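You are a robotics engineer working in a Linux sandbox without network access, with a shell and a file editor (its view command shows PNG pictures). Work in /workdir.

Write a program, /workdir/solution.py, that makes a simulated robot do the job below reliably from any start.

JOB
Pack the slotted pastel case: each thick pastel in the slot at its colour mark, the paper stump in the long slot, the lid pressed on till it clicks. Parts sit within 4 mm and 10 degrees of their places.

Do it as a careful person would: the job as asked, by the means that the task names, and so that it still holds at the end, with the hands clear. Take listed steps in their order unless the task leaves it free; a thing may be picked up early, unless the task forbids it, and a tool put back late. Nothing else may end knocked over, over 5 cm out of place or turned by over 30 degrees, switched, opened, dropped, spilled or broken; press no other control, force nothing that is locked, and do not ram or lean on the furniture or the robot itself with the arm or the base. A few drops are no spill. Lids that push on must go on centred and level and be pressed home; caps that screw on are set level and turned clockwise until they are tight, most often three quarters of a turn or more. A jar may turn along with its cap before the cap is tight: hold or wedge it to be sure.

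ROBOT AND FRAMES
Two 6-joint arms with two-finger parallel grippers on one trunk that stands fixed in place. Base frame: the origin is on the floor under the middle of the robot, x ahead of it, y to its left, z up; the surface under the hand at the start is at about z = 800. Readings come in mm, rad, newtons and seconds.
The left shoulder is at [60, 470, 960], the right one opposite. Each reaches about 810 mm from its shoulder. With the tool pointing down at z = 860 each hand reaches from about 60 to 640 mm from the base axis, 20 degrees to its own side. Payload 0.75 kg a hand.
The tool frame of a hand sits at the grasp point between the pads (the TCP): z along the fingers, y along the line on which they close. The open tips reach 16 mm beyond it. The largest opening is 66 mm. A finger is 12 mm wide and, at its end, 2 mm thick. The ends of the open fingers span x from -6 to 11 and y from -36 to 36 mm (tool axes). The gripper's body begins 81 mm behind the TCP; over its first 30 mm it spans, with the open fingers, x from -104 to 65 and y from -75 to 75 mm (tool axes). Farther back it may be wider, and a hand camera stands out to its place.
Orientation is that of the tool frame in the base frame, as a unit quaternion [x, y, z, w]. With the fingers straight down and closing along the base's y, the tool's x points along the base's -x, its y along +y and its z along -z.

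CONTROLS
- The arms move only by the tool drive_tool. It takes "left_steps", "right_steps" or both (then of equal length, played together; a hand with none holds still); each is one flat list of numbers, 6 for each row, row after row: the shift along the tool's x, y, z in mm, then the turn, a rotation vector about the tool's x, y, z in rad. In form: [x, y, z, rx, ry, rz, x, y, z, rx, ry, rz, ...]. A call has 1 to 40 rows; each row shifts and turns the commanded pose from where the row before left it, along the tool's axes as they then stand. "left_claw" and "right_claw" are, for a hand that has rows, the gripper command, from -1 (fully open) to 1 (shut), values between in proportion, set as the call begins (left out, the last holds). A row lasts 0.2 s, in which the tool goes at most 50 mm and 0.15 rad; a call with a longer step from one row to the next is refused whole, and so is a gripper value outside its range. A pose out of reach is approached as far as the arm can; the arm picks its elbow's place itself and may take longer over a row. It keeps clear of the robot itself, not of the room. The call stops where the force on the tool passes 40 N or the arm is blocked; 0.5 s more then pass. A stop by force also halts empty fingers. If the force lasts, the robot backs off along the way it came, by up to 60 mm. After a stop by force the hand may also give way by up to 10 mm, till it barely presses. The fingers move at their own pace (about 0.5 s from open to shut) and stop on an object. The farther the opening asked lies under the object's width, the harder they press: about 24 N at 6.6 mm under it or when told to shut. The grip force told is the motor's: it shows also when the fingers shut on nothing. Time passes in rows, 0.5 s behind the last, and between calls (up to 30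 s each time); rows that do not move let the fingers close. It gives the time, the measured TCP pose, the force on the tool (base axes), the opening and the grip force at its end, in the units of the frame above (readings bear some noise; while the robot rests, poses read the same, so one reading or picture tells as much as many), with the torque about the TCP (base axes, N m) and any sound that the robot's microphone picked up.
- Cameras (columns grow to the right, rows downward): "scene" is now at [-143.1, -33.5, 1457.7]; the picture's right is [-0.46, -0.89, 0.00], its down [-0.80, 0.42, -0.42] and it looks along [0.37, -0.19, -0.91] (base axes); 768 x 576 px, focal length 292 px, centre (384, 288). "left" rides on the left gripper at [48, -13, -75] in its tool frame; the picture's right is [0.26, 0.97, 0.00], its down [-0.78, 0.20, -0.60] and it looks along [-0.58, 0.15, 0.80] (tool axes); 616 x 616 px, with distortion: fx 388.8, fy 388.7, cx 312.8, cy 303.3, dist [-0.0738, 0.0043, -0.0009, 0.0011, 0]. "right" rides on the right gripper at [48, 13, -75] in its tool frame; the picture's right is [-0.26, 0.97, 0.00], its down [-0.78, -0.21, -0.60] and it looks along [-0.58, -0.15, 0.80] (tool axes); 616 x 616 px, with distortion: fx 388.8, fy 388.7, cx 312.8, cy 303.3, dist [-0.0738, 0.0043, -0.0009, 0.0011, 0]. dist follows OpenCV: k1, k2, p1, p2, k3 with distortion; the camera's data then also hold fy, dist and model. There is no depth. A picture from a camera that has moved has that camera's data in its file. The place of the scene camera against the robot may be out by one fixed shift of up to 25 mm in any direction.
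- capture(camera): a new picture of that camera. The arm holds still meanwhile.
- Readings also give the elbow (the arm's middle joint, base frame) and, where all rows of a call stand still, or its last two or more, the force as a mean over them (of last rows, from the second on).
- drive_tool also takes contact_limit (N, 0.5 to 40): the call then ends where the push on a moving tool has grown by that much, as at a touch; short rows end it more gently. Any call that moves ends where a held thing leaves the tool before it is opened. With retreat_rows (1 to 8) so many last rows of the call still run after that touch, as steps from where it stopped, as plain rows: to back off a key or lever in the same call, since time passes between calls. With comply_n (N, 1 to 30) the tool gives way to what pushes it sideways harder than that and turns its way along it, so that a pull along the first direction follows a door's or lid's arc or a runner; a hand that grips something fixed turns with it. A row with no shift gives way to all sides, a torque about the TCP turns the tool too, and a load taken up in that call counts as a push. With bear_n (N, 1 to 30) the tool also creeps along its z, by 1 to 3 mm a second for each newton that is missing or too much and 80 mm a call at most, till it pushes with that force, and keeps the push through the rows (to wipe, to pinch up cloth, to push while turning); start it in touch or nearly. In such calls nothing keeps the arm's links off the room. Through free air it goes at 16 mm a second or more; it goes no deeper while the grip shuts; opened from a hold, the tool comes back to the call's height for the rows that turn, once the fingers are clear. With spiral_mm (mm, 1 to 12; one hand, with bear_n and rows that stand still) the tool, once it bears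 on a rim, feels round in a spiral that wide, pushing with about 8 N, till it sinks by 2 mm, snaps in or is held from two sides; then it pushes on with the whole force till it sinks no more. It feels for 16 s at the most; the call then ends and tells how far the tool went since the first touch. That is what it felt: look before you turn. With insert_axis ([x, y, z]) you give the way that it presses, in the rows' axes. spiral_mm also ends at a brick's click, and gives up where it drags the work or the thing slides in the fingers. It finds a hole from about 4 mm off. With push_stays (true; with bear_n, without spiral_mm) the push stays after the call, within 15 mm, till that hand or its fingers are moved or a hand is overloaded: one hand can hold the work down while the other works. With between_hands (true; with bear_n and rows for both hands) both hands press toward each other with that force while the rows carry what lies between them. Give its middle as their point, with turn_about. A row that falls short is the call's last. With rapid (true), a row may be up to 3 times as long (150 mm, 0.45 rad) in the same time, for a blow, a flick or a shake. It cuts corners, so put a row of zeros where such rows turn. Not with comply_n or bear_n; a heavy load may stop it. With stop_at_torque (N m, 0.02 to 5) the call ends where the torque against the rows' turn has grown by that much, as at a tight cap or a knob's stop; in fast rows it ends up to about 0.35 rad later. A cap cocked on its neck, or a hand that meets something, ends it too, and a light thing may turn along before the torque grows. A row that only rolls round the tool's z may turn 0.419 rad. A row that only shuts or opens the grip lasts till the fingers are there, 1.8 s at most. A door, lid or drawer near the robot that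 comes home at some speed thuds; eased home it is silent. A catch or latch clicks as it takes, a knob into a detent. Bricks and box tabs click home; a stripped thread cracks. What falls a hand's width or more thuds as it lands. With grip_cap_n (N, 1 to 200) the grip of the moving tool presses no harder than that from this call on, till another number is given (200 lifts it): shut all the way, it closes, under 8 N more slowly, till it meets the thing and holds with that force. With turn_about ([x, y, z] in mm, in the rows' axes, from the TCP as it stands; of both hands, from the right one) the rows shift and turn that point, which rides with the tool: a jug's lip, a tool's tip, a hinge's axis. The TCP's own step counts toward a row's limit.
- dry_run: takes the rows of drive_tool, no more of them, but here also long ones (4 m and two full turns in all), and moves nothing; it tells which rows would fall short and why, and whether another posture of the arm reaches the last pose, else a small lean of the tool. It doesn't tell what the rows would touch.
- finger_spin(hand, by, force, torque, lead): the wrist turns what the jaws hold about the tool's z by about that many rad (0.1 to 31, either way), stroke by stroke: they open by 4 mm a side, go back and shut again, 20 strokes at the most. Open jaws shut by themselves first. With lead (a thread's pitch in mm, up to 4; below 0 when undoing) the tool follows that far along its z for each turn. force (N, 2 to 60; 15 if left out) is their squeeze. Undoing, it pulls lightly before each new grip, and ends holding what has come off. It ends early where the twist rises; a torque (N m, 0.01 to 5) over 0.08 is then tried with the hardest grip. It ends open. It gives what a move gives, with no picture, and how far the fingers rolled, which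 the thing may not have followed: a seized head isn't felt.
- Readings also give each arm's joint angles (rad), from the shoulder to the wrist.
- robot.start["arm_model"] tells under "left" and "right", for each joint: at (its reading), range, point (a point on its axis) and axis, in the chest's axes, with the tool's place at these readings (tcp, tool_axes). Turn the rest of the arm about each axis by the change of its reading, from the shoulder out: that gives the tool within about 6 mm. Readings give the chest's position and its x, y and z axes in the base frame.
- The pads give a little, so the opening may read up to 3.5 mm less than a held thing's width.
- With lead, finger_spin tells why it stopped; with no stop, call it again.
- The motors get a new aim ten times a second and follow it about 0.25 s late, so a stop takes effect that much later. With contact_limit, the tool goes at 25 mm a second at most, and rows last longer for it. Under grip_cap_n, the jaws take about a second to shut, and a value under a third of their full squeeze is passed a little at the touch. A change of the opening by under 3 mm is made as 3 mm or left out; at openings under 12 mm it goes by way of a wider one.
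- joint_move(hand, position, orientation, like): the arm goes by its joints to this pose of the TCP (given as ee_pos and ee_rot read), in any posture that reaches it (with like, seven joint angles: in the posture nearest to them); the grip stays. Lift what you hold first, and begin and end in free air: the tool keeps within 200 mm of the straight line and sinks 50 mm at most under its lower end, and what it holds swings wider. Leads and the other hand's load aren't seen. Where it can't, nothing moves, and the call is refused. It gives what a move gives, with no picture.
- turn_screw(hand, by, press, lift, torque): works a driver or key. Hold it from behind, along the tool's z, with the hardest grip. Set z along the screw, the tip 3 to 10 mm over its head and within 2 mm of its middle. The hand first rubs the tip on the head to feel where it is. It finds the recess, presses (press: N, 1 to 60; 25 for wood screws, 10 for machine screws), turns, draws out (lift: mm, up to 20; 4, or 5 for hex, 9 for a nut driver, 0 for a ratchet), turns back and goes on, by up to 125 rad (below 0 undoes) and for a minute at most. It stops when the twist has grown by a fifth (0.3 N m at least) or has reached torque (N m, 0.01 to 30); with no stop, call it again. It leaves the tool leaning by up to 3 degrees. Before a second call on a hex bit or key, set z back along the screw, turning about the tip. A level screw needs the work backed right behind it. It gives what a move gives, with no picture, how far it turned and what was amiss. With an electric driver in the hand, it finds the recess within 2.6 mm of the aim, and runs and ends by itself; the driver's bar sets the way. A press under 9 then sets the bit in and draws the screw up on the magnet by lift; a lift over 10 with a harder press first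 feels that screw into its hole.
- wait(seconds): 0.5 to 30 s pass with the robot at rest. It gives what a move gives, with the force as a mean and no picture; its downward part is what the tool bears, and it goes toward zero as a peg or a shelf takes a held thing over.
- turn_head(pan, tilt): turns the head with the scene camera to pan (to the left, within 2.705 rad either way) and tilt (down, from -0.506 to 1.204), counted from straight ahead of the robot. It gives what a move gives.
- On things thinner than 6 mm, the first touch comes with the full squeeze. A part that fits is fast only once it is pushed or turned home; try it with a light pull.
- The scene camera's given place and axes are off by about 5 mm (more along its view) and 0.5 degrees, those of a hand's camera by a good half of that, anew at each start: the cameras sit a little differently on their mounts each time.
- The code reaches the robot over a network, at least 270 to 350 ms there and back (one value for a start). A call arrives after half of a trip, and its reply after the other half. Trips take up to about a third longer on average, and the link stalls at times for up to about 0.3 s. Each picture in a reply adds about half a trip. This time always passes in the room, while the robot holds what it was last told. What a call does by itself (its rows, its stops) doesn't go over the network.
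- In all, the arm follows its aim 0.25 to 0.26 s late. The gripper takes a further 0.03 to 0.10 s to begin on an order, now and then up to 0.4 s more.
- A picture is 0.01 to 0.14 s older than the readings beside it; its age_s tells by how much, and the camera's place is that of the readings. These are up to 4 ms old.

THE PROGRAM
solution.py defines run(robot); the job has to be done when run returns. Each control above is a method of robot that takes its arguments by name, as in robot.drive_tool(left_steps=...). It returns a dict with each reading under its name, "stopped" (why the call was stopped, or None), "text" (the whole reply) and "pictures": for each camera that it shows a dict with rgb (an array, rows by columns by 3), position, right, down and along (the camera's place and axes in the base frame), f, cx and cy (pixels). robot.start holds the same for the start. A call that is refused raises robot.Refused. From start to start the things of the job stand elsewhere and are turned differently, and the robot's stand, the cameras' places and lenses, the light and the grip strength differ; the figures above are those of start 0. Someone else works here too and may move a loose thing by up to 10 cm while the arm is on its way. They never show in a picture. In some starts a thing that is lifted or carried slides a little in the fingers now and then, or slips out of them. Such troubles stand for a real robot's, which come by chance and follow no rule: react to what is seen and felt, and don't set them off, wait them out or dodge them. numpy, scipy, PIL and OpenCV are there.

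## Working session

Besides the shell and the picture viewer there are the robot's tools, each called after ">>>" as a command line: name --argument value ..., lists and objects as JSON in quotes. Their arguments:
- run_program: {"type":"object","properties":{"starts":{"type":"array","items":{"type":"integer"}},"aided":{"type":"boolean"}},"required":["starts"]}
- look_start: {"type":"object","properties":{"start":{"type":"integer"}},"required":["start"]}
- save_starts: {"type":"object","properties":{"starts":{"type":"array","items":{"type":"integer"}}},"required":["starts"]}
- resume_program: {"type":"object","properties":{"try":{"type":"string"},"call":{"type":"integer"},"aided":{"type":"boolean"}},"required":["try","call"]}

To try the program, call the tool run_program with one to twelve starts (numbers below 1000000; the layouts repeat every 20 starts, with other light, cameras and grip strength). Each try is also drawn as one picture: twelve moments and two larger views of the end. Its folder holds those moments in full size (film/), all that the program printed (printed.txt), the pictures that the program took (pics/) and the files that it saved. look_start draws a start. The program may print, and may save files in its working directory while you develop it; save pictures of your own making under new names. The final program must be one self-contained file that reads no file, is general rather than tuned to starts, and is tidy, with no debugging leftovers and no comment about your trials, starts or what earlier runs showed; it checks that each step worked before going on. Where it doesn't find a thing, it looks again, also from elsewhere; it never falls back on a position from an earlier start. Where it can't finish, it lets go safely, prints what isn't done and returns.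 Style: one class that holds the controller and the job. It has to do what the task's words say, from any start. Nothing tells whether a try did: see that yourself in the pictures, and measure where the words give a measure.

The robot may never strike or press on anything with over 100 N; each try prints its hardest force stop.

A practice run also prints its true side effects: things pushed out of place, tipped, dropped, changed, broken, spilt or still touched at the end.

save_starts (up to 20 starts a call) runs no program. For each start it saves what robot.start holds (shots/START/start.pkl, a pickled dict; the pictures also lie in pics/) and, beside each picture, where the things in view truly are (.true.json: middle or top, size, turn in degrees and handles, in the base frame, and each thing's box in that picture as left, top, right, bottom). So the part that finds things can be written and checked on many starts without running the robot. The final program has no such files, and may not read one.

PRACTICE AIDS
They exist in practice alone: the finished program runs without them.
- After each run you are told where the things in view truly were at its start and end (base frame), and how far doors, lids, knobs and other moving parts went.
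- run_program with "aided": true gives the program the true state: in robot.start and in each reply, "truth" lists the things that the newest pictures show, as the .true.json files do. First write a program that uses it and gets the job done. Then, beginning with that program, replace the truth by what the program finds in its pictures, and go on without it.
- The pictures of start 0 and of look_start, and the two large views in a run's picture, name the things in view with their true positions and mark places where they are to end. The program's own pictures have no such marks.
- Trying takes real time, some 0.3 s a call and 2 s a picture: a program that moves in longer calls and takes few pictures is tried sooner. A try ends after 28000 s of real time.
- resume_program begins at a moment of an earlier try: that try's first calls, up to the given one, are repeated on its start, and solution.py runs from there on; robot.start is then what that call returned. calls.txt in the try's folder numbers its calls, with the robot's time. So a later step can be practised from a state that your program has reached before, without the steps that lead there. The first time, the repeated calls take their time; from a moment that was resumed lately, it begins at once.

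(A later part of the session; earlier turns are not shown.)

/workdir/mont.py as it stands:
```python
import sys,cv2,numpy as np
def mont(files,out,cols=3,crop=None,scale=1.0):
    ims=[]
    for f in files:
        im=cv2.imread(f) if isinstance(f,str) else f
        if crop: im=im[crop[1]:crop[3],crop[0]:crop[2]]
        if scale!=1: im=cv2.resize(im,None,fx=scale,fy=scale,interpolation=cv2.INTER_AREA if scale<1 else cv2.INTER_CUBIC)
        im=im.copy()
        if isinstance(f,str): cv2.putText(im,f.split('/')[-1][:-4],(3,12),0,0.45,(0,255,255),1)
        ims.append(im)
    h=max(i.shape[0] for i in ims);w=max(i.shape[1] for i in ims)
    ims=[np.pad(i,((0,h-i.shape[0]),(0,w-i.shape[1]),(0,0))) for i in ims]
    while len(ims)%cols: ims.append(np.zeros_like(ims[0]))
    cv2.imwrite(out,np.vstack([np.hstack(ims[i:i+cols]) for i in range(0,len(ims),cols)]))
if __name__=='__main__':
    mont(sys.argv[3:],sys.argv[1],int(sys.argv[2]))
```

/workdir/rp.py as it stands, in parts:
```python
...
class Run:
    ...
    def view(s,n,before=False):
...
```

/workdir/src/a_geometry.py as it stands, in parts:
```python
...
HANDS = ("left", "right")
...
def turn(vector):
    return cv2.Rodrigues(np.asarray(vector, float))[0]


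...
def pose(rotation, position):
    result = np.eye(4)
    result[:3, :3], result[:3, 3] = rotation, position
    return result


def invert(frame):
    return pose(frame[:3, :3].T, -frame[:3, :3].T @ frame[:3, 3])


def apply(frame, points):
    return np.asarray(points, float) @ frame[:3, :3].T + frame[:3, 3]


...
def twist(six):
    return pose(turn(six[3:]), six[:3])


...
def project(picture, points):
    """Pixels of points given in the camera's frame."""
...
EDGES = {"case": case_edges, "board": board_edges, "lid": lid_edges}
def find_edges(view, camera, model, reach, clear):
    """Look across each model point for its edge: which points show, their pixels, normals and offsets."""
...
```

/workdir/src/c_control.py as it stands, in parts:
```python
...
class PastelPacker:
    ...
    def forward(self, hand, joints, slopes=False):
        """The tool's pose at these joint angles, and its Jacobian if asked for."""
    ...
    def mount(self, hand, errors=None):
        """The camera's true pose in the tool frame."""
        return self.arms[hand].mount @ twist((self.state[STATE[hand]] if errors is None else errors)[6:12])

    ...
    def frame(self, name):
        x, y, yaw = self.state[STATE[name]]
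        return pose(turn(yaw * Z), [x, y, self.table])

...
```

```bash
cd /workdir && cat > t4.py <<'E'
from rp import *
from scipy.optimize import least_squares
np.set_printoptions(suppress=True,linewidth=220,precision=1)
for name in sys.argv[1:]:
    r=Run(name); p=r.p; obs=pickle.load(open(f'/tmp/obs_{name}.pkl','rb')); r.view(r.log[-1]['n'])
    for h in HANDS:
        O=obs[h]; D=[]
        for o in O:
            v=r.view(o[0]); m=EDGES[o[2]](o[4][:3,3]); sh,px,nr,off,fo=find_edges(v,o[4],m,2,v.clear); k=fo&(abs(off)<1.3)
            D.append((v.picture,m.points[sh][k],px[k]+off[k,None]*nr[k],nr[k]))
        for model in('off','focal','focal+c'):
            def res(x,full=False):
                out=[]
                for o,(pic,P,px,nr) in zip(O,D):
                    k=12 if o[2]=='case' else 15; fr=p.frame(o[2])@pose(turn(x[k+2]*1e-3*Z),[x[k],x[k+1],x[18]])
                    cam=invert(fr)@p.forward(h,o[3]+x[:6]*1e-3)@p.mount(h)@twist(x[6:12]*[1,1,1,1e-3,1e-3,1e-3])
                    pic=dict(pic)
                    if model!='off': pic['f']*=1+x[19]*1e-3; pic['fy']*=1+x[19]*1e-3
                    if model=='focal+c': pic['cx']+=x[20]; pic['cy']+=x[21]
                    out.append(((project(pic,apply(invert(cam),P))-px)*nr).sum(1))
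                return out if full else np.r_[np.concatenate(out),3*x/np.r_[[50]*6,[.3]*3,[3]*3,[20]*6,10,30,5,5]]
            s=least_squares(res,np.zeros(22)); F=res(s.x,True)
            print(name,h,model,round(s.cost),s.x[18:],np.array([np.sqrt((f**2).mean()) for f in F]))
E
python3 t4.py 006_start8 007_start32 007_start36
```

```text
006_start8 left off 236 [-1.6  0.   0.   0. ] [0.7 0.7 0.5 0.6 0.5 1.1]
006_start8 left focal 182 [-0.2 -8.7  0.   0. ] [0.7 0.4 0.5 0.5 0.6 1.1]
006_start8 left focal+c 144 [-0.7 -7.4 -3.3  0.1] [0.6 0.4 0.4 0.4 0.7 1. ]
006_start8 right off 157 [3.4 0.  0.  0. ] [0.4 0.3 0.9 0.8 0.6]
006_start8 right focal 156 [3.5 1.2 0.  0. ] [0.4 0.3 0.9 0.8 0.6]
006_start8 right focal+c 143 [ 3.4  0.7 -1.   1.6] [0.3 0.3 0.9 0.8 0.6]
007_start32 left off 344 [-0.3  0.   0.   0. ] [1.1 0.5 0.7 0.8 0.4 0.8 0.5 0.8]
007_start32 left focal 273 [  2.2 -10.2   0.    0. ] [0.9 0.5 0.6 0.8 0.7 0.9 0.7 0.6]
007_start32 left focal+c 260 [ 1.9 -8.9 -1.6 -0.9] [0.9 0.5 0.5 0.7 0.8 0.9 0.6 0.6]
007_start32 right off 298 [4.1 0.  0.  0. ] [0.5 0.5 0.3 0.8 0.5 0.4 0.5 0.4 0.6 0.5 0.6 0.6 0.8 0.8 1. ]
007_start32 right focal 294 [ 4.3 -2.   0.   0. ] [0.5 0.4 0.3 0.7 0.5 0.4 0.5 0.4 0.6 0.5 0.6 0.6 0.8 0.8 1. ]
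007_start32 right focal+c 267 [ 4.7 -2.4 -1.2 -2.1] [0.5 0.4 0.3 0.7 0.6 0.4 0.5 0.3 0.6 0.5 0.5 0.6 0.8 0.8 0.9]
007_start36 left off 491 [-3.3  0.   0.   0. ] [0.5 0.4 0.6 0.8 0.9 0.6 0.7 0.9 0.8 0.7 0.3 0.7 1.3]
007_start36 left focal 472 [-3.  -2.9  0.   0. ] [0.6 0.5 0.6 0.8 0.8 0.6 0.7 0.8 0.9 0.7 0.3 0.7 1.3]
007_start36 left focal+c 462 [-2.5 -3.1 -0.4 -1.3] [0.6 0.4 0.5 0.8 0.8 0.5 0.6 0.8 0.9 0.7 0.2 0.6 1.2]
007_start36 right off 359 [1.9 0.  0.  0. ] [0.5 0.7 1.3 0.9]
007_start36 right focal 359 [ 1.7 -0.7  0.   0. ] [0.5 0.7 1.3 0.9]
007_start36 right focal+c 347 [1.9 0.2 1.3 1.8] [0.5 0.6 1.3 0.9]
```

```bash
cd /workdir && ls -la . src runs && cat build.sh && wc -l src/* && cat src/a_geometry.py
```

```text
.:
total 139412
drwxr-xr-x  7 agent agent     4096 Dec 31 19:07 .
drwxr-xr-x 22 root  root      4096 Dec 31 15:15 ..
-rw-r--r--  1 agent agent 72017452 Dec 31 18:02 V.pkl
-rw-r--r--  1 agent agent 70494768 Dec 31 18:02 V2.pkl
-rw-r--r--  1 agent agent     1500 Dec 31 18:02 ba.py
-rw-r--r--  1 agent agent     1416 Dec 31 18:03 base_probe.py
-rwxr-xr-x  1 agent agent      148 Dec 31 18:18 build.sh
-rw-r--r--  1 agent agent     3049 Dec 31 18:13 fit2.py
-rw-r--r--  1 agent agent     2488 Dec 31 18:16 fit3.py
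-rw-r--r--  1 agent agent     5719 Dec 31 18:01 fitcase.py
-rw-r--r--  1 agent agent     1651 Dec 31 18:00 g.py
-rw-r--r--  1 agent agent     2291 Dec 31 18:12 gen.py
-rw-r--r--  1 agent agent    66343 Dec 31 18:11 kd.pkl
-rw-r--r--  1 agent agent     1587 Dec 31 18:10 kfit.py
-rw-r--r--  1 agent agent     1084 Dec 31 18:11 kfit2.py
-rw-r--r--  1 agent agent      971 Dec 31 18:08 kin.py
-rw-r--r--  1 agent agent      846 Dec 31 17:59 mont.py
drwxr-xr-x  2 agent agent     4096 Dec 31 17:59 pics
-rw-r--r--  1 agent agent     1864 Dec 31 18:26 rp.py
drwxr-xr-x 14 agent agent     4096 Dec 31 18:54 runs
drwxr-xr-x 22 agent agent     4096 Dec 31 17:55 shots
-rw-r--r--  1 agent agent    48673 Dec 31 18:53 solution.py
drwxr-xr-x  2 agent agent     4096 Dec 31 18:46 src
drwxr-xr-x  3 agent agent     4096 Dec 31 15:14 start0
-rw-r--r--  1 agent agent      296 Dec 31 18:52 t1.py
-rw-r--r--  1 agent agent      667 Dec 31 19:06 t2.py
-rw-r--r--  1 agent agent     2388 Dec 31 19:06 t3.py
-rw-r--r--  1 agent agent     1447 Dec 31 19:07 t4.py
-rw-r--r--  1 agent agent      713 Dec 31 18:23 t_plan.py
-rw-r--r--  1 agent agent      841 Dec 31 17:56 t_sum.py
-rw-r--r--  1 agent agent      796 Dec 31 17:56 t_sum2.py
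-rw-r--r--  1 agent agent      661 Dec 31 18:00 zoom.py

runs:
total 56
drwxr-xr-x 14 agent agent 4096 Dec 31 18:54 .
drwxr-xr-x  7 agent agent 4096 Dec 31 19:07 ..
drwxr-xr-x  4 agent agent 4096 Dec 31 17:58 002_start0
drwxr-xr-x  4 agent agent 4096 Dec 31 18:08 003_start12
drwxr-xr-x  4 agent agent 4096 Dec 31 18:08 003_start8
drwxr-xr-x  4 agent agent 4096 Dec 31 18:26 004_start0
drwxr-xr-x  4 agent agent 4096 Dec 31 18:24 004_start16
drwxr-xr-x  4 agent agent 4096 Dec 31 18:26 004_start8
drwxr-xr-x  4 agent agent 4096 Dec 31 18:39 005_start0
drwxr-xr-x  4 agent agent 4096 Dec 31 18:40 005_start16
drwxr-xr-x  4 agent agent 4096 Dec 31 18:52 006_start8
drwxr-xr-x  4 agent agent 4096 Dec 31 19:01 007_start25
drwxr-xr-x  4 agent agent 4096 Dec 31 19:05 007_start32
drwxr-xr-x  4 agent agent 4096 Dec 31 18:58 007_start36

src:
total 76
drwxr-xr-x 2 agent agent  4096 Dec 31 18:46 .
drwxr-xr-x 7 agent agent  4096 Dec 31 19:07 ..
-rw-r--r-- 1 agent agent 18327 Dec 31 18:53 a_geometry.py
-rw-r--r-- 1 agent agent 16780 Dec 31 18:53 c_control.py
-rw-r--r-- 1 agent agent  8995 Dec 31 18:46 d_rods.py
-rw-r--r-- 1 agent agent  2482 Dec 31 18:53 y_dev.py
-rw-r--r-- 1 agent agent  2089 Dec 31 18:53 z_aided.py
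-rw-r--r-- 1 agent agent  1342 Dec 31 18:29 z_fric.py
-rw-r--r-- 1 agent agent  1235 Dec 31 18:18 z_test.py
cat src/a_*.py src/b_*.py src/c_*.py src/d_*.py src/e_*.py src/y_dev.py ${1:-src/z_test.py} > solution.py 2>/dev/null; python3 -c "import solution"
  388 src/a_geometry.py
  321 src/c_control.py
  175 src/d_rods.py
   36 src/y_dev.py
   36 src/z_aided.py
   21 src/z_fric.py
   20 src/z_test.py
  997 total
"""Pack the slotted pastel case: twelve pastels, the paper stump, then the lid.

The arms' readings are off by degrees, so each hand calibrates itself: edge models of the case,
the board, the lid and the fingers are fitted to its pictures, and a Kalman filter keeps the joint
offsets, the camera mounts and the places of these things.  Pastels and the stump ("rods") are found
by their outlines and told apart by their colours.  Lengths are in mm, angles in rad.
"""
from itertools import product
from types import SimpleNamespace

import cv2
import numpy as np
from scipy.optimize import linear_sum_assignment
from scipy.spatial.transform import Rotation

HANDS = ("left", "right")
SIDE = {"left": 1, "right": -1}
OTHER = {"left": "right", "right": "left"}
X, Y, Z = np.eye(3)

# The robot.
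JOINTS = [0, 1, 3, 4, 5, 6]
FRICTION = np.array([1.9, 10.7, 6.3, 2.2, 3.5, 2.0]) / 1000   # a little under each joint's dead band
FINGERS_DOWN = np.diag([-1.0, 1.0, -1.0])
FULL_OPENING = 66.0
TIP = np.array([3.1, 0.0, 17.0])       # middle between the finger ends, in the tool frame
TIP_HALF_WIDTH, TIP_THICKNESS = 4.9, 1.5
WIDENING, THICKENING = 0.21, 0.425     # growth of a finger per mm back from its end
BODY = np.array(list(product((-104, 65), (-75, 75), (-81, -111))), float)
MAX_STRETCH = 592.0                    # shoulder to wrist

# The things, each in its own frame: x along its long side, z up from the table.
TABLE_Z = 800.0
CASE_HALF, CASE_INNER = (137.0, 75.5), (128.3, 66.5)
SHOULDER_Z, LIP_Z, FOAM_Z, LABEL_Z = 12.1, 21.0, 11.6, 13.1
LABEL_X, LABEL_HALF = (-123.8, 88.0), 14.1
MARK_HALF, MARK_Y = 14.55, (5.8, 13.3)
SLOT_X, SLOT_Y, LONG_SLOT_X, SEAT_Z = 36.0 * np.arange(-3, 3), 40.3, 108.0, 17.0
BOARD_HALF, BOARD_Z, RIB_Z = (140.0, 75.0), 6.0, 10.0
GROOVE_X = np.array([-119.5, -78.0, -39.0, 0.0, 39.0, 78.0, 117.0])
LID_Z, HANDLE_HALF, HANDLE_Z = 20.0, (35.0, 7.0), 43.0
PASTEL_HALF, STUMP_HALF, RADIUS = 23.3, 64.0, 8.2

# Where a thing has to be for the arm that works on it: middle and half sizes.
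REACH = {"board": ((430, 210), (200, 280)), "case": ((430, -100), (200, 280)), "lid": ((430, -420), (200, 240))}

# The colour marks as printed on the case's label, row by row from its pale end.
MARKS = {1: ("white", "grey", "teal", "blue", "purple", "black"),
         -1: ("cream", "yellow", "pink", "orange", "red", "brown")}
STUMP = "stump"

# Handling the rods.
GRIP_FORCE, GRIP_DEPTH = 14.0, 5.0     # the finger ends pass a rod's axis by this much at most
PASS_ROLL, PASS_OFFSET, PASS_HEIGHT = 0.96, 11.5, 62.0
HOVER, CARRY_HEIGHT = 35.0, 60.0

# Where each unknown stands in the filter's state.
STATE = {"left": np.arange(0, 12), "right": np.arange(12, 24), "case": np.arange(24, 27),
         "board": np.arange(27, 30), "lid": np.arange(30, 33), "table": np.arange(33, 34)}
ARM_SPREAD = [0.015, 0.02, 0.015, 0.03, 0.03, 0.08, 3.0, 3.0, 5.0, 0.003, 0.003, 0.003]
ARM_DRIFT = [0.0003] * 6 + [0.0] * 6
PLAY = [0.35] * 3 + [0.002] * 3        # what the offsets leave unexplained in one picture


# ---------------------------------------------------------------- geometry

def turn(vector):
    return cv2.Rodrigues(np.asarray(vector, float))[0]


def turn_vector(rotation):
    return Rotation.from_matrix(rotation).as_rotvec()


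def unit(vectors):
    return vectors / np.maximum(np.linalg.norm(vectors, axis=-1, keepdims=True), 1e-9)


def pose(rotation, position):
    result = np.eye(4)
    result[:3, :3], result[:3, 3] = rotation, position
    return result


def invert(frame):
    return pose(frame[:3, :3].T, -frame[:3, :3].T @ frame[:3, 3])


def apply(frame, points):
    return np.asarray(points, float) @ frame[:3, :3].T + frame[:3, 3]


def shifted(frame, shift):
    return pose(frame[:3, :3], frame[:3, 3] + shift)


def twist(six):
    return pose(turn(six[3:]), six[:3])


def untwist(frame):
    return np.r_[frame[:3, 3], turn_vector(frame[:3, :3])]


def pose_error(goal, actual):
    """Shift and turn, in base axes, that lead from one pose to another."""
    return np.r_[goal[:3, 3] - actual[:3, 3], turn_vector(goal[:3, :3] @ actual[:3, :3].T)]


def heading(axis):
    return np.arctan2(axis[1], axis[0])


def frame_along(axis):
    """Axes with x along the given one and y level."""
    across = unit(np.cross(Z, axis))
    return np.c_[axis, across, np.cross(axis, across)]


def grip_axes(axis, pitch=0.0, roll=0.0):
    """Tool axes that close across an axis; the fingers lean along it by pitch, round it by roll."""
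    return frame_along(axis) @ turn(roll * X) @ turn(-pitch * Y) @ FINGERS_DOWN


def make_grip(offset, pitch, depth=GRIP_DEPTH):
    """A rod's middle and axis in the tool frame when it is held off its middle by leaning fingers."""
    axis, down = np.array([[-np.cos(pitch), 0, np.sin(pitch)], [np.sin(pitch), 0, np.cos(pitch)]])
    return SimpleNamespace(centre=TIP - depth * down - offset * axis, axis=axis, offset=offset)


def tool_for(grip, centre, axis, roll=0.0):
    """The tool pose that has a gripped rod lie with this middle and axis."""
    axes = frame_along(axis) @ turn(roll * X) @ frame_along(grip.axis @ FINGERS_DOWN).T @ FINGERS_DOWN
    return pose(axes, centre - axes @ grip.centre)


def backed(tool, distance):
    return shifted(tool, -distance * tool[:3, 2])


def claw(opening):
    return float(np.clip(1 - 2 * opening / FULL_OPENING, -1, 1))


# ---------------------------------------------------------------- pictures

def camera_pose(picture):
    axes = np.array([picture["right"], picture["down"], picture["along"]], float).T
    return pose(Rotation.from_matrix(axes).as_matrix(), picture["position"])


def project(picture, points):
    """Pixels of points given in the camera's frame."""
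    depth = np.maximum(points[..., 2], 1.0)
    x, y = points[..., 0] / depth, points[..., 1] / depth
    k1, k2, p1, p2, _ = picture.get("dist", [0] * 5)
    r2 = np.minimum(x * x + y * y, 2.5)
    gain = 1 + k1 * r2 + k2 * r2 * r2
    column = picture["f"] * (x * gain + 2 * p1 * x * y + p2 * (r2 + 2 * x * x)) + picture["cx"]
    row = picture.get("fy", picture["f"]) * (y * gain + p1 * (r2 + 2 * y * y) + 2 * p2 * x * y)
    return np.stack([column, row + picture["cy"]], -1)


def sample(image, pixels):
    """Bilinear values of an image at an array of pixels with two leading dimensions."""
    return cv2.remap(image, np.clip(pixels, -9, 9999).astype(np.float32), None, cv2.INTER_LINEAR)


def make_view(picture, camera, hand=None):
    """A picture with what the fits need: smoothed colours, edge channels, a map of unhidden pixels."""
    rgb = cv2.GaussianBlur(picture["rgb"].astype(np.float32), (0, 0), 0.7)
    channels = np.dstack([rgb[..., 0] - 0.7 * rgb[..., 2], rgb.mean(2), rgb.min(2), 50 * np.log(rgb.mean(2) + 15)])
    clear = np.pad(np.ones(np.subtract(rgb.shape[:2], 6), np.float32), 3)
    return SimpleNamespace(picture=picture, camera=camera, hand=hand, rgb=rgb, channels=channels, clear=clear)


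def hide(view, points, margin=5):
    """Mark as hidden what lies behind the hull of points given in the camera's frame."""
    hull = cv2.convexHull(project(view.picture, points).astype(np.int32))
    cv2.fillConvexPoly(view.clear, hull, 0)
    cv2.polylines(view.clear, [hull], True, 0, 2 * margin)


def finger_points(side, opening, backs):
    """Corners of a finger's cross-sections at some distances from its end, in the tool frame."""
    return TIP + np.array([[end * (TIP_HALF_WIDTH + WIDENING * back),
                            side * (opening / 2 + outer * (TIP_THICKNESS + THICKENING * back)), -back]
                           for back, end, outer in product(backs, (-1, 1), (0, 1))])


def carriage_points(side, opening):
    return np.array([[x, side * (opening / 2 + y), z] for x, y, z in product((-12, 25), (4, 70), (-30, -55))])


def top_view(view, frame, height, half, scale):
    """The plane at a height in a frame, seen from above (columns along x, rows along y), and what shows of it."""
    xs, ys = (np.arange(-h, h + scale / 2, scale) for h in half)
    points = apply(invert(view.camera) @ frame, np.dstack([*np.meshgrid(xs, ys), np.full((len(ys), len(xs)), height)]))
    pixels = project(view.picture, points)
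    blur = 0.4 * scale * view.picture["f"] / abs(view.camera[2, 3] - frame[2, 3])
    rgb = cv2.GaussianBlur(view.rgb, (0, 0), blur) if blur > 0.9 else view.rgb
    return sample(rgb, pixels), ((sample(view.clear, pixels) > 0.99) & (points[..., 2] > 1)).astype(np.float32)


# ---------------------------------------------------------------- edge models

WOOD, BRIGHT, WHITE, DIM = range(4)


def edge_model(segments):
    """Points along segments (start, end, direction from light to dark, channel, spacing)."""
    parts = []
    for start, end, darker, channel, spacing in segments:
        start, run = np.asarray(start, float), np.subtract(end, start)
        count = max(1, round(np.linalg.norm(run) / spacing))
        points = start + np.outer((np.arange(count) + 0.5) / count, run)
        parts.append(np.c_[points, np.tile(np.r_[unit(run), darker, channel], (count, 1))])
    table = np.vstack(parts)
    return SimpleNamespace(points=table[:, :3], along=table[:, 3:6], darker=table[:, 6:9], channel=table[:, 9].astype(int))


def box_outline(eye, half, foot, top, channel, spacing=5.0, inward=False):
    """A box's outline from an eye: the foot of the sides that face it, the top of the others."""
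    segments = []
    for (axis, run), side in product(((0, 1), (1, 0)), (-1, 1)):
        outward = side * np.eye(3)[axis]
        middle = outward * half[axis] + Z * (foot if side * eye[axis] > half[axis] else top)
        reach = np.eye(3)[run] * (half[run] - 3)
        segments.append((middle - reach, middle + reach, -outward if inward else outward, channel, spacing))
    return segments


def case_edges(eye):
    segments = box_outline(eye, CASE_HALF, 0, SHOULDER_Z, WOOD)
    label = LABEL_Z * Z
    for x, side in product(SLOT_X[:5] + 18, (-1, 1)):
        rib = label + [x, side * LABEL_HALF, 0]
        segments.append((rib - 4 * X, rib + 4 * X, side * Y, BRIGHT, 2))
    for x, side, half in ((LABEL_X[0], -1, 11), (LABEL_X[1], 1, 3)):
        segments.append((label + [x, -half, 0], label + [x, half, 0], side * X, BRIGHT, 2))
    for column, row in ((2, 1), (3, 1), (4, 1), (5, 1), (3, -1), (4, -1), (5, -1)):
        mark = label + SLOT_X[column] * X
        segments.append((mark + [-12, row * MARK_Y[0], 0], mark + [12, row * MARK_Y[0], 0], row * Y, WHITE, 4))
        for side in (-1, 1) if column < 5 else (-1,):
            end = mark + side * MARK_HALF * X
            segments.append((end + 7 * row * Y, end + 12 * row * Y, -side * X, WHITE, 1.25))
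    return edge_model(segments)


def board_edges(eye):
    return edge_model(box_outline(eye, BOARD_HALF, 0, BOARD_Z, DIM))


def lid_edges(eye):
    return edge_model(box_outline(eye, CASE_HALF, 0, LID_Z - 0.5, WOOD)
                      + box_outline(eye, HANDLE_HALF, LID_Z, HANDLE_Z - 1, BRIGHT, 3, inward=True))


def finger_edges(_):
    segments = []
    for side in (-1, 1):
        end = TIP + side * FULL_OPENING / 2 * Y
        segments.append((end - 4 * X, end + 4 * X, -Z, BRIGHT, 1.3))
        far, near = end - TIP_HALF_WIDTH * X, end + [TIP_HALF_WIDTH, side * TIP_THICKNESS, 0]
        for corner, run, darker in ((far, np.array([-WIDENING, 0, -1]), X),
                                    (near, np.array([WIDENING, side * THICKENING, -1]), -X - side * Y)):
            segments.append((corner + 2 * run, corner + 30 * run, darker, BRIGHT, 2))
    return edge_model(segments)


EDGES = {"case": case_edges, "board": board_edges, "lid": lid_edges}


def find_edges(view, camera, model, reach, clear):
    """Look across each model point for its edge: which points show, their pixels, normals and offsets."""
    local = invert(camera)
    points = apply(local, model.points)
    pixels = project(view.picture, points)
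    shown = np.flatnonzero((points[:, 2] > 10) & (sample(clear, pixels[None])[0] > 0.99))
    if not len(shown):
        return shown, pixels[:0], pixels[:0], np.zeros(0), np.zeros(0, bool)
    points, pixels = points[shown], pixels[shown]
    along, darker = (project(view.picture, points + 0.1 * direction[shown] @ local[:3, :3].T) - pixels
                     for direction in (model.along, model.darker))
    along = unit(along)
    normal = along[:, ::-1] * [-1, 1]
    normal *= np.where((darker * normal).sum(1) < 0, -1, 1)[:, None]
    steps = np.arange(-reach - 1, reach + 1.1, 0.5)
    line = pixels[:, None] + steps[:, None] * normal[:, None]
    profile = sum(sample(view.channels, line + side * along[:, None]) for side in (-1, 0, 1)) / 3
    rows = np.arange(len(shown))
    profile = profile[rows, :, model.channel[shown]]
    fall = (profile[:, :-2] - profile[:, 2:]) * np.exp(-0.25 * (steps[1:-1] / reach) ** 2)
    fall *= sample(clear, line)[:, 1:-1] > 0.99
    peak = np.clip(fall.argmax(1), 1, fall.shape[1] - 2)
    before, best, after = (fall[rows, peak + k] for k in (-1, 0, 1))
    offset = steps[1:-1][peak] + 0.25 * np.clip((before - after) / np.minimum(before - 2 * best + after, -1e-6), -2, 2)
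    return shown, pixels, normal, offset, best > 4


def fit_edges(view, edges_of, camera_of, prior, spread, reaches, start=None, clear=None):
    """Fit the unknowns that place the camera in a model's frame, from their prior and its covariance."""
    value, weight = np.array(prior if start is None else start, float), np.linalg.inv(spread)
    probes = np.diag(np.minimum(0.1 * np.sqrt(np.diag(spread)), 1e-3))
    for reach in reaches:
        camera = camera_of(value)
        model = edges_of(camera[:3, 3])
        shown, pixels, normal, offset, found = find_edges(view, camera, model, reach, view.clear if clear is None else clear)
        slopes = np.stack([((project(view.picture, apply(invert(camera_of(value + probe)), model.points[shown])) - pixels)
                            * normal).sum(1) / probe.sum() for probe in probes], 1)
        step = np.zeros(len(value))
        for scale in np.array([0.5, 0.3, 0.2, 0.15, 0.15]) * reach:
            trust = found / (1 + ((offset - slopes @ step) / max(scale, 0.5)) ** 2) / max(1.0, reach / 4) ** 2
            information = weight + slopes.T @ (slopes * trust[:, None])
            step = np.linalg.solve(information, slopes.T @ (offset * trust) + weight @ (prior - value))
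        value = value + step
    agree = found & (abs(offset - slopes @ step) < 1.3)
    groups = [model.darker[shown] @ way > 0.7 for way in (X, -X, Y, -Y)]
    sides = np.array([group.sum() >= 7 for group in groups])
    return SimpleNamespace(value=value, spread=np.linalg.inv(information), shown=len(shown), count=int(agree.sum()),
                           share=min((agree[group].mean() for group, seen in zip(groups, sides) if seen), default=0.0),
                           both_ways=sides[:2].any() and sides[2:].any(), all_sides=sides.all(),
                           surprise=float((value - prior) @ weight @ (value - prior)))


def plan_of(name, scale):
    """A rough picture of a thing on the dark table, from above, and the area that counts."""
    xs = np.arange(-180, 180 + scale / 2, scale)
    x, y = np.meshgrid(xs, xs)

    def inside(half, middle=(0, 0)):
        return (abs(x - middle[0]) < half[0]) & (abs(y - middle[1]) < half[1])

    plan = np.zeros((*x.shape, 3), np.float32) + np.float32([45, 38, 30])
    plan[inside(CASE_HALF)] = (225, 215, 180) if name == "board" else (215, 155, 85)
    if name == "board":
        for groove, row in product(GROOVE_X[1:], (-37, 37)):
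            plan[inside((9, PASTEL_HALF), (groove, row))] = (150, 130, 105)
    if name == "lid":
        plan[inside(HANDLE_HALF)] = (105, 65, 45)
    if name == "case":
        plan[inside(CASE_INNER)] = (100, 95, 78)
        plan[inside((np.ptp(LABEL_X) / 2, LABEL_HALF), (np.mean(LABEL_X), 0))] = (240, 232, 210)
        plan[inside((54, LABEL_HALF), (36, 0)) & (abs(y) > MARK_Y[0])] = (140, 105, 110)
    return plan_channels(plan, name), inside(np.add(CASE_HALF, 14)).astype(np.float32)


def plan_channels(rgb, name):
    """What plans are matched by: light and warmth, for the pale board mostly its contrast with the table."""
    light, warmth = rgb.mean(2) / 255, (rgb[..., 0] - rgb[..., 2]) / 255
    if name == "board":
        light, warmth = 0.5 * np.log(2 * light + 0.2), 0.1 * warmth / (light + 0.1)
    return cv2.GaussianBlur(np.dstack([light, warmth]), (0, 0), 0.7)


def match_plan(view, name, middle, half, count=3, scale=4.0):
    """Best places (score, x, y, yaw) of a thing in a view, by correlation with its plan."""
    image, seen = top_view(view, pose(np.eye(3), middle), 12.0, np.add(half, 180), scale)
    image = plan_channels(image, name) * seen[..., None]
    plan, area = plan_of(name, scale)
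    planes, squares, centre = cv2.split(image), (image * image).sum(2), (len(area) - 1) / 2

    def correlate(picture, pattern):
        return cv2.matchTemplate(picture, pattern, cv2.TM_CCORR)

    places = []
    for yaw in np.radians(np.arange(-180, 180 if name == "case" else 0, 6)):
        spin = cv2.getRotationMatrix2D((centre, centre), -np.degrees(yaw), 1)
        mask = cv2.warpAffine(area, spin, area.shape)
        pattern = cv2.warpAffine(plan, spin, area.shape)
        total = np.maximum(correlate(seen, mask), 1)
        both = correlate(image, pattern * mask[..., None])
        own, theirs = correlate(squares, mask), correlate(seen, (pattern * pattern).sum(2) * mask)
        for plane, colour in zip(planes, cv2.split(pattern)):
            a, b = correlate(plane, mask), correlate(seen, colour * mask)
            both, own, theirs = both - a * b / total, own - a * a / total, theirs - b * b / total
        score = both / np.sqrt(np.maximum(own, 0.003 * total) * np.maximum(theirs, 0.003 * total))
        score *= np.minimum(1, total / area.sum() / 0.7) ** 0.5
        for _ in range(2):
            _, peak, _, spot = cv2.minMaxLoc(score)
            places.append((peak, *(middle[:2] - half + scale * np.array(spot)), yaw))
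            cv2.circle(score, spot, round(28 / scale), -1, -1)
    best = []
    for place in sorted(places, reverse=True):
        if all(np.hypot(*np.subtract(place[1:3], kept[1:3])) > 25 or np.cos(place[3] - kept[3]) < 0.95 for kept in best):
            best.append(place)
    return best[:count]
```

```bash
cd /workdir && cat src/c_control.py
```

```text
# ---------------------------------------------------------------- the controller and the job

class PastelPacker:
    """Drives both arms, keeps track of what the cameras have seen, and packs the case."""

    def __init__(self, robot):
        self.robot = robot
        self.reading = dict(robot.start)
        self.arms = {hand: self.describe_arm(hand) for hand in HANDS}
        self.state = np.zeros(34)
        self.state[STATE["table"]] = TABLE_Z
        self.spread = np.diag(np.square(ARM_SPREAD * 2 + [20, 20, 0.2] * 3 + [2.0]))
        self.rods = []
        self.far_limit = np.inf    # beyond this x stand tall things

    # ------------------------------------------------------------ the arms' geometry

    def describe_arm(self, hand):
        start, model = self.robot.start, self.robot.start["arm_model"][hand]
        chest = pose(np.array(start["chest axes"]).T, start["chest position"])
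        tool = chest @ pose(Rotation.from_matrix(np.array(model["tool_axes"]).T).as_matrix(), model["tcp"])
        points = apply(chest, np.array(model["point"])[JOINTS])
        return SimpleNamespace(
            at=np.array(model["at"])[JOINTS], limits=np.array(model["range"])[JOINTS], points=points, tool=tool,
            axes=unit(np.array(model["axis"])[JOINTS] @ chest[:3, :3].T), wrist=apply(invert(tool), points[4]),
            mount=invert(self.read_pose(hand)) @ camera_pose(start["pictures"][hand]),
            command=self.read_pose(hand), way=np.zeros(6), bias=np.zeros(6), grip=None)

    def read_pose(self, hand):
        return pose(Rotation.from_quat(self.reading[hand + "_ee_rot"]).as_matrix(), self.reading[hand + "_ee_pos"])

    def forward(self, hand, joints, slopes=False):
        """The tool's pose at these joint angles, and its Jacobian if asked for."""
        arm, frame, columns = self.arms[hand], np.eye(4), []
        for point, axis, angle in zip(arm.points, arm.axes, joints - arm.at):
            if slopes:
                columns.append((apply(frame, point), frame[:3, :3] @ axis))
            rotation = turn(axis * angle)
            frame = frame @ pose(rotation, point - rotation @ point)
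        frame = frame @ arm.tool
        if not slopes:
            return frame
        points, axes = np.array(columns).transpose(1, 0, 2)
        return frame, np.c_[np.cross(axes, frame[:3, 3] - points), axes].T

    def inverse(self, hand, goal, joints):
        """Joint angles near the given ones that put the tool at a pose, or as near as they can."""
        joints, scale = np.array(joints, float), np.array([1, 1, 1, 200, 200, 200])
        for _ in range(30):
            frame, slopes = self.forward(hand, joints, slopes=True)
            error, slopes = pose_error(goal, frame) * scale, slopes * scale[:, None]
            if abs(error).max() < 0.02:
                break
            step = np.linalg.solve(slopes.T @ slopes + 20 * np.eye(6), slopes.T @ error)
            joints += step * min(1, 0.4 / abs(step).max())
            joints[2] = max(joints[2], 0.4)
        return joints

    def joints(self, hand, read=None):
        """The motors' angles, worked out from the read pose, which is told more finely than they are."""
        told = np.array(self.reading[hand + "_joint angles"])[JOINTS]
        return self.inverse(hand, self.read_pose(hand) if read is None else read, told)

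    def offsets(self, hand):
        return self.state[STATE[hand]][:6]

    def tool(self, hand):
        """Where the tool truly is."""
        return self.forward(hand, self.joints(hand) + self.offsets(hand))

    def mount(self, hand, errors=None):
        """The camera's true pose in the tool frame."""
        return self.arms[hand].mount @ twist((self.state[STATE[hand]] if errors is None else errors)[6:12])

    def stretch(self, hand, tool):
        arm = self.arms[hand]
        return np.linalg.norm(apply(tool, arm.wrist) - arm.points[1])

    def frame(self, name):
        x, y, yaw = self.state[STATE[name]]
        return pose(turn(yaw * Z), [x, y, self.table])

    @property
    def table(self):
        return self.state[STATE["table"]][0]

    def opening(self, hand):
        return self.reading[hand + "_width"]

    # ------------------------------------------------------------ moving

    def drive(self, hand, commands, opening=None, **options):
        """Send the hand through commanded poses; returns why it was stopped, if it was."""
        arm = self.arms[hand]
        for first in range(0, len(commands), 40):
            chain = [arm.command] + commands[first:first + 40]
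            arguments = {hand + "_steps": [float(v) for a, b in zip(chain, chain[1:]) for v in untwist(invert(a) @ b)]}
            if opening is not None:
                arguments[hand + "_claw"] = claw(opening)
            self.reading.update(self.robot.drive_tool(**arguments, **options))
            arm.command = chain[-1]
            if self.reading["stopped"]:
                arm.command, arm.way = self.read_pose(hand), np.zeros(6)
                return self.reading["stopped"]
        return None

    def route(self, hand, goals, speed):
        """Motor angles, row by row, along straight lines through true poses, easing in and out."""
        joints = self.joints(hand) + self.offsets(hand)
        here, rows = self.forward(hand, joints), [joints]
        for goal in goals:
            error = pose_error(goal, here)
            count = int(np.ceil(max(np.linalg.norm(error[:3]) / speed, np.linalg.norm(error[3:]) / 0.09, 0.1)))
            for part in np.arange(1, count + 1) / count:
                part -= 0.3 * np.sin(2 * np.pi * part) / (2 * np.pi)
                between = pose(turn(part * error[3:]) @ here[:3, :3], here[:3, 3] + part * error[:3])
                rows.append(self.inverse(hand, between, rows[-1]))
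            here = goal
        return np.array(rows) - self.offsets(hand)

    def slack(self, hand):
        """How far each joint's command stands from its reading, apart from the lead against friction."""
        arm, joints = self.arms[hand], self.joints(hand)
        return self.inverse(hand, arm.command, joints) - joints - arm.way * FRICTION

    def move(self, hand, *goals, speed=28.0, **options):
        """Move through true poses, each joint's command leading by its friction.  Tells why it stopped, if it did."""
        arm, rows, slack = self.arms[hand], self.route(hand, goals, speed), self.slack(hand)
        commands, gone = [], 0.0
        for before, row in zip(rows, rows[1:]):
            arm.way = np.clip(arm.way + (row - before) / 0.0012, -1, 1)
            gone = min(1.0, gone + abs(row - before).max() / 0.3)
            commands.append(self.forward(hand, row + slack + gone ** 2 * (arm.bias - slack) + arm.way * FRICTION))
        stopped = self.drive(hand, commands + commands[-1:] * 2, **options)
        if gone > 0.9 and not stopped:
            arm.bias += 0.25 * np.clip(self.slack(hand) - arm.bias, -0.02, 0.02)
        return stopped

    def settle(self, hand, goal, within=0.7, tries=6):
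        """Creep up on a true pose; returns the distance left."""
        for attempt in range(tries + 1):
            error = pose_error(goal, self.tool(hand))
            distance = np.linalg.norm(error[:3] * [1, 1, 0.7])
            if attempt == tries or (distance < within and np.linalg.norm(error[3:]) < 0.02) or self.move(hand, goal):
                return distance

    def set_fingers(self, hand, opening, **options):
        self.drive(hand, [self.arms[hand].command] * 3, opening, **options)

    # ------------------------------------------------------------ looking and calibrating

    def look(self, hand, *names):
        """Take a picture with a hand's camera and fit the named things to it."""
        picture = self.robot.capture(camera=hand)["pictures"][hand]
        view = make_view(picture, None, hand)
        view.joints = self.joints(hand, camera_pose(picture) @ invert(self.arms[hand].mount))
        view.opening, view.fits = self.opening(hand), {}
        self.spread[STATE[hand], STATE[hand]] += np.square(ARM_DRIFT)
        self.hide_hand(view)
        self.place_camera(view)
        for name in names:
            self.track(view, name)
        return view

    def place_camera(self, view, play=np.zeros(6)):
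        view.tool = self.forward(view.hand, view.joints + self.offsets(view.hand)) @ twist(play)
        view.camera = view.tool @ self.mount(view.hand)

    def hide_hand(self, view):
        local = invert(self.mount(view.hand))
        for side in (-1, 1):
            hide(view, apply(local, finger_points(side, view.opening, (0, 20, 40, 60))))
            hide(view, apply(local, carriage_points(side, view.opening)))

    def absorb(self, index, value, spread):
        """Take a new estimate of some unknowns into the filter."""
        block = np.ix_(index, index)
        gain = self.spread[:, index] @ np.linalg.inv(self.spread[block])
        self.state += gain @ (value - self.state[index])
        self.spread += gain @ (spread - self.spread[block]) @ gain.T
        self.spread = (self.spread + self.spread.T) / 2

    def fit_thing(self, view, name, place=None, doubt=(0.2, 0.2, 0.001), start=None):
        """Fit a thing to a view, either at its known place or afresh near a given one."""
        index = np.r_[STATE[view.hand], STATE[name], STATE["table"]]
        prior, spread = np.r_[self.state[index], np.zeros(6)], np.diag(np.r_[np.zeros(16), np.square(PLAY)])
        spread[:16, :16] = self.spread[np.ix_(index, index)]
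        if place is not None:
            prior[12:15], spread[12:15], spread[:, 12:15] = place, 0, 0
        spread[12:15, 12:15] += np.diag(np.square(doubt))

        def camera_of(value):
            thing = pose(turn(value[14] * Z), [value[12], value[13], value[15]])
            tool = self.forward(view.hand, view.joints + value[:6]) @ twist(value[16:])
            return invert(thing) @ tool @ self.mount(view.hand, value)

        reaches = (10, 6, 4, 3) if place is None else (24, 16, 10, 6, 4, 3)
        fit = fit_edges(view, EDGES[name], camera_of, prior, spread, reaches, start)
        fit.index, fit.prior_spread, fit.afresh = index, spread[:16, :16], place is not None
        fit.good = fit.count >= 20 and fit.share > 0.5 and fit.surprise < 50
        return fit

    def accept(self, view, name, fit):
        if fit.afresh:
            self.spread[STATE[name]], self.spread[:, STATE[name]] = 0, 0
        self.spread[np.ix_(fit.index, fit.index)] = fit.prior_spread
        self.absorb(fit.index, fit.value[:16], fit.spread[:16, :16])
        self.place_camera(view, fit.value[16:])
        view.fits[name] = fit

    def track(self, view, name):
        """Fit a thing where it was, else nearby, else search the view for it."""
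        fit = self.fit_thing(view, name)
        if not fit.good and fit.shown >= 25:
            fit = self.fit_thing(view, name, self.state[STATE[name]], (5, 5, 0.04))
            if not (fit.good and fit.both_ways):
                fit = self.search(view, name) or fit
            if fit.good:
                unmoved = self.fit_thing(view, name, start=fit.value)
                fit = unmoved if unmoved.good and unmoved.count > 0.9 * fit.count else fit
        if fit.good and (fit.both_ways or not fit.afresh):
            self.accept(view, name, fit)

    def search(self, view, name):
        fits = [self.fit_thing(view, name, place[1:], (8, 8, 0.08))
                for place in match_plan(view, name, self.frame(name)[:3, 3], (120, 120))]
        fits = [fit for fit in fits if fit.good and fit.both_ways and fit.count >= 70]
        return max(fits, key=lambda fit: fit.count * fit.share, default=None)

    def fit_fingers(self, view):
        """Find the camera's place on the hand from the outline of the open fingers."""
        index, everywhere = STATE[view.hand], np.ones_like(view.clear)
        prior, spread = self.state[index], self.spread[np.ix_(index, index)]
        starts = [prior + np.r_[np.zeros(6), shift, np.zeros(3)] for shift in product((-4, 0, 4), (-4, 0, 4), (-8, 0, 8))]
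        fits = [fit_edges(view, finger_edges, lambda value: self.mount(view.hand, value), prior, spread,
                          (14, 8, 4, 2), start, everywhere) for start in starts]
        fit = max(fits, key=lambda fit: fit.count)
        if fit.count < 35 or fit.surprise > 25:
            return False
        self.absorb(index, fit.value, fit.spread)
        return True

    def viewpoint(self, hand, target, distance, pitch=-0.35, yaw=0.0, roll=0.0, ahead=-0.22):
        """A tool pose whose camera sees a point above the fingers; it leans outward as the reach demands."""
        arm, mount = self.arms[hand], self.mount(hand)
        outward = unit((target - arm.points[1]) * [1, 1, 0])
        for lean in np.arange(0, 1.2, 0.05):
            axes = turn(lean * np.cross(outward, Z)) @ grip_axes(turn(yaw * Z) @ X, pitch, roll)
            tool = pose(axes, target - axes @ apply(mount, distance * unit(np.array([0, ahead, 1]))))
            if self.stretch(hand, tool) < MAX_STRETCH - 15:
                break
        return tool

    def parking(self, hand):
        return pose(FINGERS_DOWN, [320, 330 * SIDE[hand], self.table + 160])

    def travel(self, hand, goal, height=70.0, **options):
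        """Go to a pose by a way that keeps the tool at least so high over the table."""
        floor, here = self.table + height, self.tool(hand)
        if np.linalg.norm((goal - here)[:2, 3]) < 25:
            return self.move(hand, goal, **options)
        rise, drop = ([shifted(end, (floor - end[2, 3]) * Z)] if end[2, 3] < floor - 5 else [] for end in (here, goal))
        if np.linalg.norm(pose_error(goal, here)[3:]) > 2.2:
            rise.append(pose(FINGERS_DOWN, np.maximum((here + goal)[:3, 3] / 2, [-999, -999, floor])))
        return self.move(hand, *rise, *drop, goal, **options)

    def park(self, hand):
        if np.linalg.norm((self.parking(hand) - self.tool(hand))[:3, 3]) > 20:
            self.travel(hand, self.parking(hand), height=80)

    def overview(self, name):
        """Rough places of a thing from the scene camera."""
        picture = self.robot.capture(camera="scene")["pictures"]["scene"]
        view = make_view(picture, camera_pose(picture))
        middle, half = REACH[name]
        return match_plan(view, name, np.r_[middle, self.table], half)

    def locate(self, hand, name):
        """Find a thing with a hand's camera, from several sides, led by the scene camera."""
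        for _, *place in self.overview(name):
            self.state[STATE[name]] = place
            for distance, pitch, yaw in ((290, -0.3, 0.0), (330, -0.1, 0.3), (270, -0.4, -0.3)):
                self.travel(hand, self.viewpoint(hand, self.frame(name)[:3, 3], distance, pitch, yaw), opening=FULL_OPENING)
                view = self.look(hand)
                fit = self.search(view, name)
                if fit and fit.all_sides:
                    return self.accept(view, name, fit)
        raise RuntimeError(f"the {name} was not found")

    def calibrate_camera(self, hand, backdrop):
        """Find the camera's place on the hand, with the fingers in front of something light."""
        for (_, x, y, yaw), shift in product(self.overview(backdrop), ([0, 40], [0, -40], [25, 0], [-25, 0])):
            target = apply(pose(turn(yaw * Z), [x, y, self.table]), [*shift, 10])
            self.travel(hand, self.viewpoint(hand, target, 200, pitch=-0.1, ahead=-0.17), opening=FULL_OPENING)
            if self.fit_fingers(self.look(hand)):
                return
        raise RuntimeError(f"the {hand} fingers were not seen clearly")

    def calibrate_arm(self, hand, name, poses):
        """Learn an arm's errors by looking at a known thing from several sides."""
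        for distance, pitch, yaw, roll in poses:
            middle = self.frame(name)[:3, 3]
            self.travel(hand, self.viewpoint(hand, middle, distance, pitch, yaw * SIDE[hand], roll * SIDE[hand]))
            self.look(hand, name)

    def prepare(self):
        """Find the case, the lid and the board, and calibrate both arms on them."""
        sides = ((230, 0.15, 0.4, 0.0), (220, -0.3, -0.3, -0.3), (200, 0.0, 0.0, -0.7))
        for hand in HANDS:
            self.park(hand)
        self.calibrate_camera("right", "lid")
        self.locate("right", "case")
        self.calibrate_arm("right", "case", sides)
        self.locate("right", "lid")
        self.park("right")
        self.calibrate_camera("left", "board")
        self.locate("left", "board")
        self.calibrate_arm("left", "board", sides[:2])
        self.calibrate_arm("left", "case", ((240, -0.1, -0.3, -0.3), (200, 0.0, 0.0, -0.7)))
        self.far_limit = self.frame("board")[0, 3] + 240
```

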